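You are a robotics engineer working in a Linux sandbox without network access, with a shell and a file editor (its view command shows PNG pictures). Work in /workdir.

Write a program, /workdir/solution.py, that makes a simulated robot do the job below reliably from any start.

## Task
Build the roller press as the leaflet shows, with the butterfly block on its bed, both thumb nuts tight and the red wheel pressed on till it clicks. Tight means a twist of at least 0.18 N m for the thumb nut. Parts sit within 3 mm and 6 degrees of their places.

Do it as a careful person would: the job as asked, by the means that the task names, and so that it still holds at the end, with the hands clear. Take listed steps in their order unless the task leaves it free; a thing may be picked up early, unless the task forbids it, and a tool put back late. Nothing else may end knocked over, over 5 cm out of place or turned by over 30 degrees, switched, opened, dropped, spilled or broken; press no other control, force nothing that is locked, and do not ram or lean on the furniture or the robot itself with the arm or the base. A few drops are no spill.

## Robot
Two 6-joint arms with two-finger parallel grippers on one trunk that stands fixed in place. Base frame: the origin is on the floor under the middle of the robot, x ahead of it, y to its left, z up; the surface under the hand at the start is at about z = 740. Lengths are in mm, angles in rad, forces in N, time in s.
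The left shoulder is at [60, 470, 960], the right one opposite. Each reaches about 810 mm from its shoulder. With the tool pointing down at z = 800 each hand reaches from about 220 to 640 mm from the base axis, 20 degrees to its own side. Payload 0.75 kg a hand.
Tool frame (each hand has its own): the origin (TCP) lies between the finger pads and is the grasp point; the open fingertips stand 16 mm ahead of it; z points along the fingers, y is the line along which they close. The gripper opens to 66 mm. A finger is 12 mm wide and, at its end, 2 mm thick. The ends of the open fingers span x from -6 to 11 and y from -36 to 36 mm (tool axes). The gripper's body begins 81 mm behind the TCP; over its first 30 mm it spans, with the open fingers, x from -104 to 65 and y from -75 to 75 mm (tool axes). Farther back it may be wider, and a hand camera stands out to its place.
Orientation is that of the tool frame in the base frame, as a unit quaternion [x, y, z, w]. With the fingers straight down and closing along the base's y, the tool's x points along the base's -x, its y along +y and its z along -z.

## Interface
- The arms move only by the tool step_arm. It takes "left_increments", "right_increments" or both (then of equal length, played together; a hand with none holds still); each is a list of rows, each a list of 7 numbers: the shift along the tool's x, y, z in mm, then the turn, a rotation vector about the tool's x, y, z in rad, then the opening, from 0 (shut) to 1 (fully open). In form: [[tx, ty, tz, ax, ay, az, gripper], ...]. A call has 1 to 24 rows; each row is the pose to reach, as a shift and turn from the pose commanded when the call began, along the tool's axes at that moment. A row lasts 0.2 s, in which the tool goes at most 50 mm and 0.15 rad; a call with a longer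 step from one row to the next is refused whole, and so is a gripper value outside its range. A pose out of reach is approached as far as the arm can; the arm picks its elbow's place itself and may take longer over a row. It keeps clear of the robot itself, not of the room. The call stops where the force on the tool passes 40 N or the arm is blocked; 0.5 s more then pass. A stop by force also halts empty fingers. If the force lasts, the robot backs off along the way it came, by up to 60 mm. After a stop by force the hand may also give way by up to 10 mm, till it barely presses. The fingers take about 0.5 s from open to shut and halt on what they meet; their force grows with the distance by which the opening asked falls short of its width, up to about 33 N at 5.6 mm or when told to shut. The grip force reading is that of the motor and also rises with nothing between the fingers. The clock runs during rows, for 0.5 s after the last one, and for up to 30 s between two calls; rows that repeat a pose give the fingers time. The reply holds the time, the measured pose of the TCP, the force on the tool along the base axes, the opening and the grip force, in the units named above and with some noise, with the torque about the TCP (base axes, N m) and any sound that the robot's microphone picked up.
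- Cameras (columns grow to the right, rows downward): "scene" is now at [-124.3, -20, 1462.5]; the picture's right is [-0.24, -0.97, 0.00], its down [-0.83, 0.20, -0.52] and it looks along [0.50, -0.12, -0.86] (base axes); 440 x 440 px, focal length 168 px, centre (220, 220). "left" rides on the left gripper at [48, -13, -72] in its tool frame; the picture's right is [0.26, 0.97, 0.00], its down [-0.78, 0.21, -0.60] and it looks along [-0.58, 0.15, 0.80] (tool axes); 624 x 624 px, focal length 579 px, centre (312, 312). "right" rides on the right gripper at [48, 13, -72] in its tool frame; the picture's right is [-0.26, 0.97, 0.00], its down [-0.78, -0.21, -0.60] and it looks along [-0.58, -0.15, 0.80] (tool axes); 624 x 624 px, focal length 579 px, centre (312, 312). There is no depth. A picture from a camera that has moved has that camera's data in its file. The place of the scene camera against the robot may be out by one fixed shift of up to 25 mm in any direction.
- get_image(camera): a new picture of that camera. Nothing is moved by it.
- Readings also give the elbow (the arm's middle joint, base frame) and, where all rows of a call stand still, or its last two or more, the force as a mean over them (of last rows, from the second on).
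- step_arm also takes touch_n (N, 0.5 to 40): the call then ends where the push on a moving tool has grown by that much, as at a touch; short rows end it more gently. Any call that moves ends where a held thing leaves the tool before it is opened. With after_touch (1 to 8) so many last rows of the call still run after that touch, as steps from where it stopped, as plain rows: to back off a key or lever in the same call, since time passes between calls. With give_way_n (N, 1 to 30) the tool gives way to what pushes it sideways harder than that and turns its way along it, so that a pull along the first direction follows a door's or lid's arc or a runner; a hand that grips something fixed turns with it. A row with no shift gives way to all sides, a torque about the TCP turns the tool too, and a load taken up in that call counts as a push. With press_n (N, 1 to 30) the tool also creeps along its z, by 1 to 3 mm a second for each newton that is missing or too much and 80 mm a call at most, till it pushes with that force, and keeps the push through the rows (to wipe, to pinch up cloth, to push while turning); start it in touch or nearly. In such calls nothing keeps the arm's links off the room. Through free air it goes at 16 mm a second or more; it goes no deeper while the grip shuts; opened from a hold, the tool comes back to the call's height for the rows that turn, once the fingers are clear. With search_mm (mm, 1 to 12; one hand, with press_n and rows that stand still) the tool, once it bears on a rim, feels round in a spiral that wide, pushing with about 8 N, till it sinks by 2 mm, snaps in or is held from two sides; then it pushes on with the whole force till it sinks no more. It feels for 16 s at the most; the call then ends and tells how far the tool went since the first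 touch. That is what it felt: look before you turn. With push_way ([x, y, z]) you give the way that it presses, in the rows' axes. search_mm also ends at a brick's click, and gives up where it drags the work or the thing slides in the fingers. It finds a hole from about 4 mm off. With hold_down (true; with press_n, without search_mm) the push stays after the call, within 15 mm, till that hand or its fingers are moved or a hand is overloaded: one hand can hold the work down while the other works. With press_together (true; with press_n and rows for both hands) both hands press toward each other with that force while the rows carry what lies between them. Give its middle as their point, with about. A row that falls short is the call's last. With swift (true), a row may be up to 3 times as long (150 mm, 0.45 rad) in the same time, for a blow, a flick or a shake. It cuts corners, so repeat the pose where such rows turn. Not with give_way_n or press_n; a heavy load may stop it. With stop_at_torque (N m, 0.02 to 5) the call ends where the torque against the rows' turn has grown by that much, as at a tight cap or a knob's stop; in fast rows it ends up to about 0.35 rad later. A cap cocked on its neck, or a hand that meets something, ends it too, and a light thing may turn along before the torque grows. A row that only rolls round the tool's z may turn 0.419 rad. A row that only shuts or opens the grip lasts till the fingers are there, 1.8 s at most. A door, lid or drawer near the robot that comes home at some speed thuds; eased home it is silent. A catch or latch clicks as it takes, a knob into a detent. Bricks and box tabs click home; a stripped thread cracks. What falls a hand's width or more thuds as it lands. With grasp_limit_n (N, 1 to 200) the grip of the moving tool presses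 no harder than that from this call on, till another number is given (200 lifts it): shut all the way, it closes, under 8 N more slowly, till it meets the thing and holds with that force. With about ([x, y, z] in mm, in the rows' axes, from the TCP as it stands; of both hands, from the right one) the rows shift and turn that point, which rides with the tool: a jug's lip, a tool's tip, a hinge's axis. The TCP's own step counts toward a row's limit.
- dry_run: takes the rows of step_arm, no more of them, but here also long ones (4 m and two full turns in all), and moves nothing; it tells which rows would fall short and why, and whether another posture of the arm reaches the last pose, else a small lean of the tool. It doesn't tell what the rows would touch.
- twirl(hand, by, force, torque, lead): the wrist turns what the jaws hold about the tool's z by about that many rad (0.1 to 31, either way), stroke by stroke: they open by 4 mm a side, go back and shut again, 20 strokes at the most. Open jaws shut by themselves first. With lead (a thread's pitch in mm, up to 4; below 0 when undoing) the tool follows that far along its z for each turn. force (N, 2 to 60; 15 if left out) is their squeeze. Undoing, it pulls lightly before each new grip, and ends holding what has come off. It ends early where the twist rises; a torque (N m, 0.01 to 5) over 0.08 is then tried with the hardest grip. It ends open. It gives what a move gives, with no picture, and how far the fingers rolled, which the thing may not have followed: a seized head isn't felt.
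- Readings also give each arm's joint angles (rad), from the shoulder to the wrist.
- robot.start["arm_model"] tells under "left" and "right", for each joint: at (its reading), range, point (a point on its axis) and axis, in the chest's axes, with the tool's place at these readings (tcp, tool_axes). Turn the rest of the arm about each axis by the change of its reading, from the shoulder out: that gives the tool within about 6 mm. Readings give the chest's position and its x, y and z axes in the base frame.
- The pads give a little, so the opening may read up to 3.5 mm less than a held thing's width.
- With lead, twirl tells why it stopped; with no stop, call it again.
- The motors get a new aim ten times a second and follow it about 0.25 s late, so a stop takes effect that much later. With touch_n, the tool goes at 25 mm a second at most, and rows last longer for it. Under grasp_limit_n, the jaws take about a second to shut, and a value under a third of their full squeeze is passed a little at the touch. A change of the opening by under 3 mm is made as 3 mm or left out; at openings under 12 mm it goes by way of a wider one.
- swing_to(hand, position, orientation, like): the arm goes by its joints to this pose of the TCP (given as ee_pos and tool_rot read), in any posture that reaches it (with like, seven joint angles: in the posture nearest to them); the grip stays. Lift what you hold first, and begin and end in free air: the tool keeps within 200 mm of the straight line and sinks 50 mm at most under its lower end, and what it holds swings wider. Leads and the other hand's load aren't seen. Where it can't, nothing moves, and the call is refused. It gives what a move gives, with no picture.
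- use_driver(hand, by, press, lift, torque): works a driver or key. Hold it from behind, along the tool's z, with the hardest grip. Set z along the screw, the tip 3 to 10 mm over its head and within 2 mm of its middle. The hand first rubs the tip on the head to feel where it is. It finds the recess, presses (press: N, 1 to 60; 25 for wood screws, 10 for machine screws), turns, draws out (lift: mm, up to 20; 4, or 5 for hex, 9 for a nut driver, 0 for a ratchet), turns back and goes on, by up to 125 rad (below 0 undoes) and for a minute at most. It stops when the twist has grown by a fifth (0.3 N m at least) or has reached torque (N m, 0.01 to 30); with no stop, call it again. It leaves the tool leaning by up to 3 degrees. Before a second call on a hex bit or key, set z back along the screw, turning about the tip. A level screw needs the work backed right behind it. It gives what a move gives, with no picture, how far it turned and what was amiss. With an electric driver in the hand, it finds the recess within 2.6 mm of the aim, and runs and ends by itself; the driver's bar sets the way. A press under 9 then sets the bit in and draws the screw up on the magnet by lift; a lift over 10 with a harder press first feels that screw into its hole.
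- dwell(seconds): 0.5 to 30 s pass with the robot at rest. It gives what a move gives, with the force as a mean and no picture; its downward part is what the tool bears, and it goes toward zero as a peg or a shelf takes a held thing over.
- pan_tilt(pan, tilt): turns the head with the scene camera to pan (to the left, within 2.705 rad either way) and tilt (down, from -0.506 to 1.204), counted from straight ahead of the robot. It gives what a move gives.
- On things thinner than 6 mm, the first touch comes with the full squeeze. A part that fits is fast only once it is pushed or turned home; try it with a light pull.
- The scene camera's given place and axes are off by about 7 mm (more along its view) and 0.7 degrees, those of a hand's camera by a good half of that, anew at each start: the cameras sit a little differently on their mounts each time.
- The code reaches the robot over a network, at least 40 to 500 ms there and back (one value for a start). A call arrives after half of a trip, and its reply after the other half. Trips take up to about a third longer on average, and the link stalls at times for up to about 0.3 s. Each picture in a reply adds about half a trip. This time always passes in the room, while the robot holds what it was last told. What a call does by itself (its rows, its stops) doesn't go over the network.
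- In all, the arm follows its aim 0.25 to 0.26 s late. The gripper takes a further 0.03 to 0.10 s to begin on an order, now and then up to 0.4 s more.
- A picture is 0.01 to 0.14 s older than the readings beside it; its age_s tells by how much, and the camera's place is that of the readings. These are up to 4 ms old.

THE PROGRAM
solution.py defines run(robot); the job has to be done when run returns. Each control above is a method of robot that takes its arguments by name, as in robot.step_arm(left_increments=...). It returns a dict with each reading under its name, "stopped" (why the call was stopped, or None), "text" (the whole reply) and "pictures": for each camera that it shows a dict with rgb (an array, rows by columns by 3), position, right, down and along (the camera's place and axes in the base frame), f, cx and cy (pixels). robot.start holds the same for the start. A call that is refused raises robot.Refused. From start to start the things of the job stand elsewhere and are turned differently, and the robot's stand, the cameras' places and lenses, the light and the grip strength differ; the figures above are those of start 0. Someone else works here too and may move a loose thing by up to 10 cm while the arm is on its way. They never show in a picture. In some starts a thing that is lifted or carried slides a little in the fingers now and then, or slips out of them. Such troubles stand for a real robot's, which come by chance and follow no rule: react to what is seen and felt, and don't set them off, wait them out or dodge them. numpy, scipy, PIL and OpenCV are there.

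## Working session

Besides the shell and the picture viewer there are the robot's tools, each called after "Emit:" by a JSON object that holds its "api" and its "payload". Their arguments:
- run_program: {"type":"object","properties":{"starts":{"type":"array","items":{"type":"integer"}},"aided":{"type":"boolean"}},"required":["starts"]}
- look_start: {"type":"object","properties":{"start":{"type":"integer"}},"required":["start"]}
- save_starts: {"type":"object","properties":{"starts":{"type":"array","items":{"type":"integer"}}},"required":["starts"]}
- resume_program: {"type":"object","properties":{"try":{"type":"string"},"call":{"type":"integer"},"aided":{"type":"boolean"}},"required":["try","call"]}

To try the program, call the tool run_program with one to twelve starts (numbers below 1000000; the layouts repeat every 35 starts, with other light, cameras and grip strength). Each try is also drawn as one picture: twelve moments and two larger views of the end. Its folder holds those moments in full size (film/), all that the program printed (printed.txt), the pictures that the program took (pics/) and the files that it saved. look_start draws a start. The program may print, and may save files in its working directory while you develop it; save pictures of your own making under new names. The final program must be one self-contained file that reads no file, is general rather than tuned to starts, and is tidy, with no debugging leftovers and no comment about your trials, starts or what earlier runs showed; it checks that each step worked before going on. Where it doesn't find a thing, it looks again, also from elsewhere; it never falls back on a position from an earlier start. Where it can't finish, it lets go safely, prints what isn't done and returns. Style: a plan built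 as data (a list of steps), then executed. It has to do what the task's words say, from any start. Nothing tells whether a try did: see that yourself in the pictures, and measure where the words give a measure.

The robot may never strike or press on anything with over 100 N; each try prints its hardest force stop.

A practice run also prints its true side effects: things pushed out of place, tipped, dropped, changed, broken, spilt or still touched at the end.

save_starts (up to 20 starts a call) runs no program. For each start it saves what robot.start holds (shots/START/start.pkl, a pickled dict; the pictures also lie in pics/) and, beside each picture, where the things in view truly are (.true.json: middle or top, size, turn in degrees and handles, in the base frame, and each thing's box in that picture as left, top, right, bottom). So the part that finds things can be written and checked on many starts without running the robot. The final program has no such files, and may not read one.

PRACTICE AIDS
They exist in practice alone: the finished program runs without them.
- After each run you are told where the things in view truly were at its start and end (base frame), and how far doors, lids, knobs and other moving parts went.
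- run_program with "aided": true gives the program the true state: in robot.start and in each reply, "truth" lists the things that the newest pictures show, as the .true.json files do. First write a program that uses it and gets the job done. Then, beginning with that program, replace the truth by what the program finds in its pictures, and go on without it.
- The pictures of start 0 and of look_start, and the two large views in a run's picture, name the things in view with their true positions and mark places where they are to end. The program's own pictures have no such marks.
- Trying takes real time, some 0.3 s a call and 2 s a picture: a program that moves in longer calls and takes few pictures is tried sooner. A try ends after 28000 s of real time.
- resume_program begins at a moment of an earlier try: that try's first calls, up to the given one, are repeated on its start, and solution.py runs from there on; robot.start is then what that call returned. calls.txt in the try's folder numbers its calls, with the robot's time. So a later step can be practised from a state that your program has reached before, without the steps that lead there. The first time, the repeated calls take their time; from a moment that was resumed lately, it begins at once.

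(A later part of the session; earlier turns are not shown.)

```bash
cd /workdir && wc -l dev/*.py
```

```text
  202 dev/arm.py
   58 dev/belief.py
   78 dev/body.py
   14 dev/build.py
   38 dev/dv.py
   20 dev/fakeworld.py
   87 dev/geo.py
   22 dev/kin.py
    9 dev/mk.py
  175 dev/parts.py
   30 dev/parts0.py
  161 dev/reach.py
  125 dev/scout.py
  118 dev/shape.py
   14 dev/sheet.py
  239 dev/sight.py
   38 dev/tdet.py
   14 dev/truth.py
  128 dev/vis0.py
  211 dev/world.py
   63 dev/x_dev.py
   15 dev/x_joint.py
   43 dev/x_survey.py
   13 dev/x_try.py
 1915 total
```

```bash
cd /workdir/dev && cat geo.py belief.py arm.py body.py
```

```text
import functools

import cv2
import numpy as np
from scipy.spatial import ConvexHull
from scipy.spatial.transform import Rotation


def rot(axis, degrees):
    return Rotation.from_euler(axis, degrees, degrees=True).as_matrix()


def pose(p=(0, 0, 0), R=np.eye(3)):
    T = np.eye(4)
    T[:3, :3], T[:3, 3] = R, p
    return T


def inv(T):
    return np.linalg.inv(T)


def apply(T, points):
    return np.asarray(points, float) @ T[:3, :3].T + T[:3, 3]


def twist(v):
    return pose(v[:3], Rotation.from_rotvec(v[3:]).as_matrix())


def untwist(T):
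    return np.r_[T[:3, 3], Rotation.from_matrix(T[:3, :3]).as_rotvec()]


def adjoint(T):
    """Carries a small twist from the frame T into the frame that T is given in."""
    A = np.zeros((6, 6))
    A[:3, :3] = A[3:, 3:] = T[:3, :3]
    A[:3, 3:] = np.cross(T[:3, 3], T[:3, :3].T).T
    return A


def hinge(axis, angle, at=(0, 0, 0)):
    """Poses turned about a coordinate axis; the angle may be an array."""
    T = np.zeros(np.shape(angle) + (4, 4)) + pose(at)
    i, j = (axis + 1) % 3, (axis + 2) % 3
    T[..., i, i] = T[..., j, j] = np.cos(angle)
    T[..., j, i] = np.sin(angle)
    T[..., i, j] = -np.sin(angle)
    return T


def shifted(T, by):
    return pose(by) @ T


def between(A, B, share):
    step = untwist(inv(A) @ B)
    return A @ twist(step * share)


def unit(v):
    return np.asarray(v, float) / np.linalg.norm(v, axis=-1, keepdims=True)


def box(x0, x1, y0, y1, z0, z1):
    return np.array([(x, y, z) for x in (x0, x1) for y in (y0, y1) for z in (z0, z1)], float)


def prism(outline, axis, lo, hi):
    return np.vstack([np.insert(np.array(outline, float), axis, v, axis=1) for v in (lo, hi)])


def circle(r, a=0, b=0, n=24):
    t = np.arange(n) * 2 * np.pi / n
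    return np.c_[a + r * np.cos(t), b + r * np.sin(t)]


def rounded(a, b, r):
    t = np.radians(np.arange(0, 91, 15))
    corner = np.c_[a - r + r * np.cos(t), b - r + r * np.sin(t)]
    return np.vstack([corner * s for s in ((1, 1), (-1, 1), (-1, -1), (1, -1))])


def mirrored(pieces, axis):
    flip = np.where(np.arange(3) == axis, -1, 1)
    return list(pieces) + [p * flip for p in pieces]
from geo import *


class Belief:
    """The joint covariance of everything that the pictures help to measure (a Kalman filter)."""

    def __init__(self):
        self.cov = np.zeros((0, 0))
        self.unknowns = []

    def add(self, value, sigma):
        unknown = Unknown(value, slice(len(self.cov), len(self.cov) + len(sigma)))
        self.cov = np.pad(self.cov, (0, len(sigma)))
        self.unknowns.append(unknown)
        self.loosen(unknown, sigma)
        return unknown

    def loosen(self, unknown, sigma, keep=1.0):
        """Adds doubt; of the doubt so far, and its ties to the rest, the share keep remains."""
        self.cov[unknown.at] *= keep
        self.cov[:, unknown.at] *= keep
        sigma = np.asarray(sigma, float)
        self.cov[unknown.at, unknown.at] += np.diag(sigma ** 2) if sigma.ndim == 1 else sigma

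    def rebase(self, unknown, J):
        """The unknown's error becomes J times the errors so far."""
        self.cov[unknown.at] = J @ self.cov
        self.cov[:, unknown.at] = self.cov @ J.T

    def measure(self, J, pull, information, floor, only=None):
        """Takes in a fit of J's quantities, never trusted beyond floor, for all unknowns or only one."""
        PJ = self.cov @ J.T
        gain = PJ @ inv(np.eye(len(J)) + information @ (J @ PJ + floor))
        free = np.zeros(len(self.cov), bool)
        free[slice(None) if only is None else only.at] = True
        self.cov -= gain @ information @ PJ.T * (free | free[:, None])
        self.cov = (self.cov + self.cov.T) / 2
        step = gain @ pull * free
        for unknown in self.unknowns:
            unknown.correct(step[unknown.at])

    def impose(self, J, error, sigma):
        """Takes in that J's quantities are off by error, give or take sigma."""
        self.measure(J, error / sigma ** 2, np.diag(sigma ** -2), 0)


class Unknown:
    """A pose or a list of numbers, with its rows in the covariance."""

    def __init__(self, value, at):
        self.value, self.at = value, at

    def correct(self, step):
        self.value = self.value @ twist(step) if self.value.ndim == 2 else self.value + step


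def spread(mm, degrees):
    return np.r_[np.broadcast_to(mm, 3), np.radians(np.broadcast_to(degrees, 3))]
from belief import *

LINKS = ((2, (0, 0, 0)), (1, (0, 0, 0)), (1, (59.54, 0, 300)), (2, (0, 0, 300)), (1, (0, 0, 0)), (2, (0, 0, 199.8)))
LOWEST = np.array([-2.95, -1.75, 0.1, -2.95, 0.2, -2.95])
HIGHEST = np.array([2.95, 1.2, 3.0, 2.95, 2.15, 2.95])
OPEN = 66.0
DOWN = np.diag([-1.0, 1.0, -1.0])


def chain(q):
    """The frames of the six joints, seen from the shoulder; the last is the tool's."""
    frames = [np.eye(4)]
    for (axis, at), angle in zip(LINKS, np.moveaxis(q, -1, 0)):
        frames.append(frames[-1] @ hinge(axis, angle, at))
    return frames[1:]


def unchain(T):
    """The joints for tool poses seen from the shoulder; nan where they are out of reach."""
    (side, _, upper), lower, hand = LINKS[2][1], LINKS[3][1][2], LINKS[5][1][2]
    x, y, z = np.moveaxis(T[..., :3, 3] - hand * T[..., :3, 2], -1, 0)
    span, crank = np.hypot(side, upper), np.arctan2(side, upper)
    cosine = (x * x + y * y + z * z - span ** 2 - lower ** 2) / (2 * span * lower)
    bend = np.arccos(np.where(abs(cosine) < 0.995, cosine, np.nan))
    waist = np.arctan2(y, x)
    rise = np.arctan2(np.hypot(x, y), z) - np.arctan2(lower * np.sin(bend), span + lower * np.cos(bend))
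    M = hinge(1, -rise - bend) @ hinge(2, -waist) @ T
    return np.stack([waist, rise - crank, bend + crank, np.arctan2(M[..., 1, 2], M[..., 0, 2]),
                     np.arccos(np.clip(M[..., 2, 2], -1, 1)), np.arctan2(M[..., 2, 1], -M[..., 2, 0])], axis=-1)


def weight_torque(q):
    """About how hard the arm's weight turns each joint, in N m."""
    f = np.stack(chain(q), axis=-3)
    at, axes = f[..., :3, 3], f[..., np.arange(6), :3, [axis for axis, _ in LINKS]]
    axes = np.moveaxis(axes, 0, -2)
    elbow, wrist, hand = at[..., 2:3, :], at[..., 3:4, :], at[..., 5:, :] - 120 * f[..., 5:, :3, 2]
    joint = np.arange(6)[:, None]
    lever = 0.8 * (elbow / 2 - at) * (joint < 2) + 0.8 * ((elbow + wrist) / 2 - at) * (joint < 3) + 0.9 * (hand - at)
    return 0.00981 * (lever[..., 0] * axes[..., 1] - lever[..., 1] * axes[..., 0])


def frame_of(picture):
    axes = np.c_[picture["right"], picture["down"], picture["along"]]
    return pose(picture["position"], Rotation.from_matrix(axes).as_matrix())


class Arm:
    """One arm: its readings, what the pictures have taught about it, and its motors' aim."""

    def __init__(self, name, belief, start):
        self.name, self.belief = name, belief
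        self.signs = np.where(np.array([1, 0, 0, 1, 0, 1]) & (name == "left"), -1, 1)
        self.shoulder = pose(np.round(np.add(start["chest position"], start["arm_model"][name]["point"][1])))
        self.mount = belief.add(self.shoulder, spread(2, 0.3))
        self.offsets = belief.add(np.zeros(6), np.radians([1.6] * 6))
        self.sag = belief.add(np.zeros(6), [0, 0.001, 0.002, 0.004, 0.004, 0])
        self.slack = belief.add(np.eye(4), self.SLACK)
        self.q = None
        self.read(start)
        lens = inv(self.shoulder @ chain(self.q)[-1]) @ frame_of(start["pictures"][name])
        self.lens = belief.add(lens, spread(4, 0.45))
        self.aim, self.way = self.q.copy(), np.zeros(6)
        self.trim, self.trim_cov = np.zeros((6, 2)), np.tile(np.diag([0.004, 0.002]) ** 2, (6, 1, 1))
        self.opening = OPEN

    SLACK = spread(0.35, 0.08)

    def read(self, reply):
        """Joint angles from all that a reply tells: the places are finer than the angles."""
        q = np.delete(reply[self.name + "_joint angles"], 2) * self.signs
        f = [self.shoulder @ frame for frame in chain(q)]
        J = self._screws(f)
        rows = [np.eye(6) / 0.0006]
        errors = [np.zeros(6)]
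        for key, link, moving in (("_ee_pos", 5, 6), ("_elbow", 2, 2)):
            rows.append((adjoint(pose(-f[link][:3, 3])) @ J)[:3] * (np.arange(6) < moving) / 0.12)
            errors.append((reply[self.name + key] - f[link][:3, 3]) / 0.12)
        q = q + np.linalg.lstsq(np.vstack(rows), np.hstack(errors), rcond=None)[0]
        if self.q is not None:
            keep = np.exp(-0.05 - np.linalg.norm(q - self.q) / 0.6)
            self.belief.loosen(self.slack, self.SLACK * np.sqrt(1 - keep ** 2), keep)
            self.slack.value = twist(untwist(self.slack.value) * keep)
        self.q = q
        self.width = reply[self.name + "_gripper_width"]
        self.force = np.array(reply[self.name + "_ft_force"])

    @staticmethod
    def _screws(frames):
        return np.array([adjoint(frame)[:, 3 + axis] for frame, (axis, _) in zip(frames, LINKS)]).T

    def frames(self, q):
        """Where the joints truly are at these readings."""
        true = q + self.offsets.value + self.sag.value * weight_torque(q)
        return [self.mount.value @ frame for frame in chain(true)]

    def tool(self, q=None):
        return self.frames(self.q if q is None else q)[-1] @ self.slack.value

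    def camera(self, q=None):
        return self.tool(q) @ self.lens.value

    def joints(self, T):
        """The readings at which the tool truly has these poses; nan where it cannot."""
        q = unchain(inv(self.mount.value) @ T @ inv(self.slack.value)) - self.offsets.value
        q = q - self.sag.value * weight_torque(q - self.sag.value * weight_torque(q))
        return np.where(((q > LOWEST) & (q < HIGHEST)).all(-1, keepdims=True), q, np.nan)

    def pose(self):
        return self.tool()

    def doubt(self, q=None):
        """How the tool moves with each unknown."""
        q = self.q if q is None else q
        J = np.zeros((6, len(self.belief.cov)))
        J[:, self.mount.at] = adjoint(self.mount.value)
        J[:, self.offsets.at] = self._screws(self.frames(q))
        J[:, self.sag.at] = J[:, self.offsets.at] * weight_torque(q)
        J[:, self.slack.at] = adjoint(self.tool(q))
        return J

    def camera_doubt(self, q):
        J = self.doubt(q)
        J[:, self.lens.at] = adjoint(self.camera(q))
        return J

    def lead(self, q, way):
        """How far the aim must lie beyond the readings for each joint to creep this way."""
        load = weight_torque(q)[1]
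        droop = np.array([0, 1 + 2.4 * load, 8, 0, 1.5, 0])
        friction = np.array([3, 4.5 + 1.2 * abs(load), 7, 3, 5, 3])
        return (way * friction - droop) / 1000 + self.trim[:, 0] + way * self.trim[:, 1]

    def aims(self, path):
        """The aims that bring the readings along a path of joint angles, despite friction."""
        last, aim, way, aims = self.q, self.aim, self.way, []
        for q in path:
            moves = abs(q - last) > 0.0002
            way = np.where(moves, np.sign(q - last), way)
            aim = np.where(moves, q + self.lead(q, way), aim)
            last = np.where(moves, q, last)
            aims.append(aim)
        return aims, way

    def learn(self, before, goal):
        """Trims the leads by how the last move through free air came out."""
        asked, stuck = abs(goal - before) > 0.0002, abs(self.q - before) < 0.0002
        miss = self.aim - self.q - self.lead(self.q, self.way) + 0.0005 * self.way * stuck
        far = min(np.linalg.norm(goal - before) / 0.4, 1)
        self.trim_cov += np.diag(np.array([0.0003, 0.0003]) ** 2 + far * np.array([0.002, 0.001]) ** 2)
        noise = np.where(np.arange(6) < 3, 0.0002, 0.002) + 0.001 * np.minimum(abs(goal - before) / 0.05, 1)
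        for j in np.flatnonzero(asked & (abs(miss) < 0.03)):
            tie = self.trim_cov[j] @ (1, self.way[j])
            gain = tie / (tie @ (1, self.way[j]) + noise[j] ** 2)
            self.trim[j] += gain * miss[j]
            self.trim_cov[j] -= np.outer(gain, tie)

    def without_wrist(self, point, target):
        """The joints that bring a point of the tool to a target nearby, with the wrist left as it is."""
        q = self.q.copy()
        for _ in range(3):
            at = apply(self.tool(q), point)
            q[:3] += np.linalg.solve((adjoint(pose(-at)) @ self._screws(self.frames(q)))[:3, :3], target - at)
        return q

    def rows(self, aims, opening):
        start = inv(chain(self.aim)[-1])
        return [[*map(float, untwist(start @ chain(aim)[-1])), opening / OPEN] for aim in aims]


class Head:
    """The scene camera, which is left as it stands."""

    name, q = "scene", None

    def __init__(self, belief, start):
        self.belief = belief
        self.lens = belief.add(frame_of(start["pictures"]["scene"]), spread(15, 0.8))

    def camera(self, q=None):
        return self.lens.value

    def camera_doubt(self, q):
        J = np.zeros((6, len(self.belief.cov)))
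        J[:, self.lens.at] = adjoint(self.lens.value)
        return J


def paced(path, speed):
    """Cuts a path of joint angles into rows that set off and arrive softly; speed is in mm a row."""
    path = np.array(path)
    fine = np.vstack([np.linspace(a, b, 12, endpoint=False) for a, b in zip(path, path[1:])] + [path[-1:]])
    T = chain(fine)[-1]
    shift = np.linalg.norm(np.diff(T[:, :3, 3], axis=0), axis=1)
    turn = Rotation.from_matrix(T[:-1, :3, :3].transpose(0, 2, 1) @ T[1:, :3, :3]).magnitude()
    run = np.r_[0, np.cumsum(np.maximum(shift, turn * 290) + 1e-9)]
    steps, room = [], run[-1]
    while room > 0:
        steps.append(min(speed, 1.5 + 0.9 * (run[-1] - room), 8 + room / 2))
        room -= steps[-1]
    at = np.cumsum(steps[::-1]) * run[-1] / sum(steps)
    return np.array([np.interp(at, run, column) for column in fine.T]).T
from arm import *


class Trouble(Exception):
    """Something did not go as planned; the step may be tried again."""


class Body:
    """Moves the arms and keeps their readings up to date."""

    def __init__(self, robot):
        self.robot, self.belief = robot, Belief()
        self.arms = [Arm(name, self.belief, robot.start) for name in ("left", "right")]
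        self.left, self.right = self.arms
        self.reply = robot.start

    def other(self, arm):
        return self.right if arm is self.left else self.left

    def note(self, reply):
        self.reply = reply
        for arm in self.arms:
            arm.read(reply)
        return reply

    def send(self, aims, **options):
        """Sends rows of aims for one arm or both."""
        for first in range(0, max(map(len, aims.values())), 24):
            batch = {arm: rows[first:first + 24] for arm, rows in aims.items()}
            rows = {arm.name + "_increments": arm.rows(batch[arm], arm.opening) for arm in batch}
            stopped = self.note(self.robot.step_arm(**rows, **options))["stopped"]
            for arm in batch:
                arm.aim = batch[arm][-1]
            if stopped:
                for arm in batch:
                    self.regain(arm)
                raise Trouble(stopped)

    def regain(self, arm):
        """Sets the aim anew, to where the arm is, after the robot has moved it by itself."""
        arm.way = np.zeros(6)
        arm.aim = arm.q + arm.lead(arm.q, arm.way)
        T = arm.shoulder @ chain(arm.aim)[-1]
        self.note(self.robot.swing_to(hand=arm.name, position=T[:3, 3].tolist(),
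                                      orientation=Rotation.from_matrix(T[:3, :3]).as_quat().tolist(),
                                      like=np.insert(arm.aim * arm.signs, 2, 0).tolist()))

    def follow(self, arm, path, speed=30.0, free=True, **options):
        """Moves along a path of joint angles; a move through free air teaches about the friction."""
        if np.isnan(path).any():
            raise Trouble("a pose is out of reach")
        before = arm.q
        aims, arm.way = arm.aims(paced([arm.q, *path], speed))
        self.send({arm: aims}, **options)
        if free:
            arm.learn(before, path[-1])

    def line(self, arm, T, speed=12.0, **options):
        """Moves the tool straight to a pose."""
        self.follow(arm, arm.joints(np.array([between(arm.tool(), T, k / 6) for k in range(1, 7)])), speed, **options)

    def relax(self, arm, joints=slice(None), **options):
        """Puts the aim where it pulls the joints neither way, so that they do not creep."""
        aim = arm.aim.copy()
        aim[joints] = (arm.q + arm.lead(arm.q, np.zeros(6)))[joints]
        self.send({arm: [(arm.aim + aim) / 2, aim]}, **options)

    def nudge(self, arm, point, target, within=0.15, rounds=6):
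        """Brings a point of the tool to a target by the three large joints, which move without jerks."""
        for _ in range(rounds):
            miss = target - apply(arm.tool(), point)
            if np.linalg.norm(miss * (1, 1, 0.3)) < within:
                return
            self.follow(arm, [arm.without_wrist(point, target)], 3.0)

    def grip(self, arm, opening, **options):
        arm.opening = opening
        self.send({arm: [arm.aim]}, **options)
```

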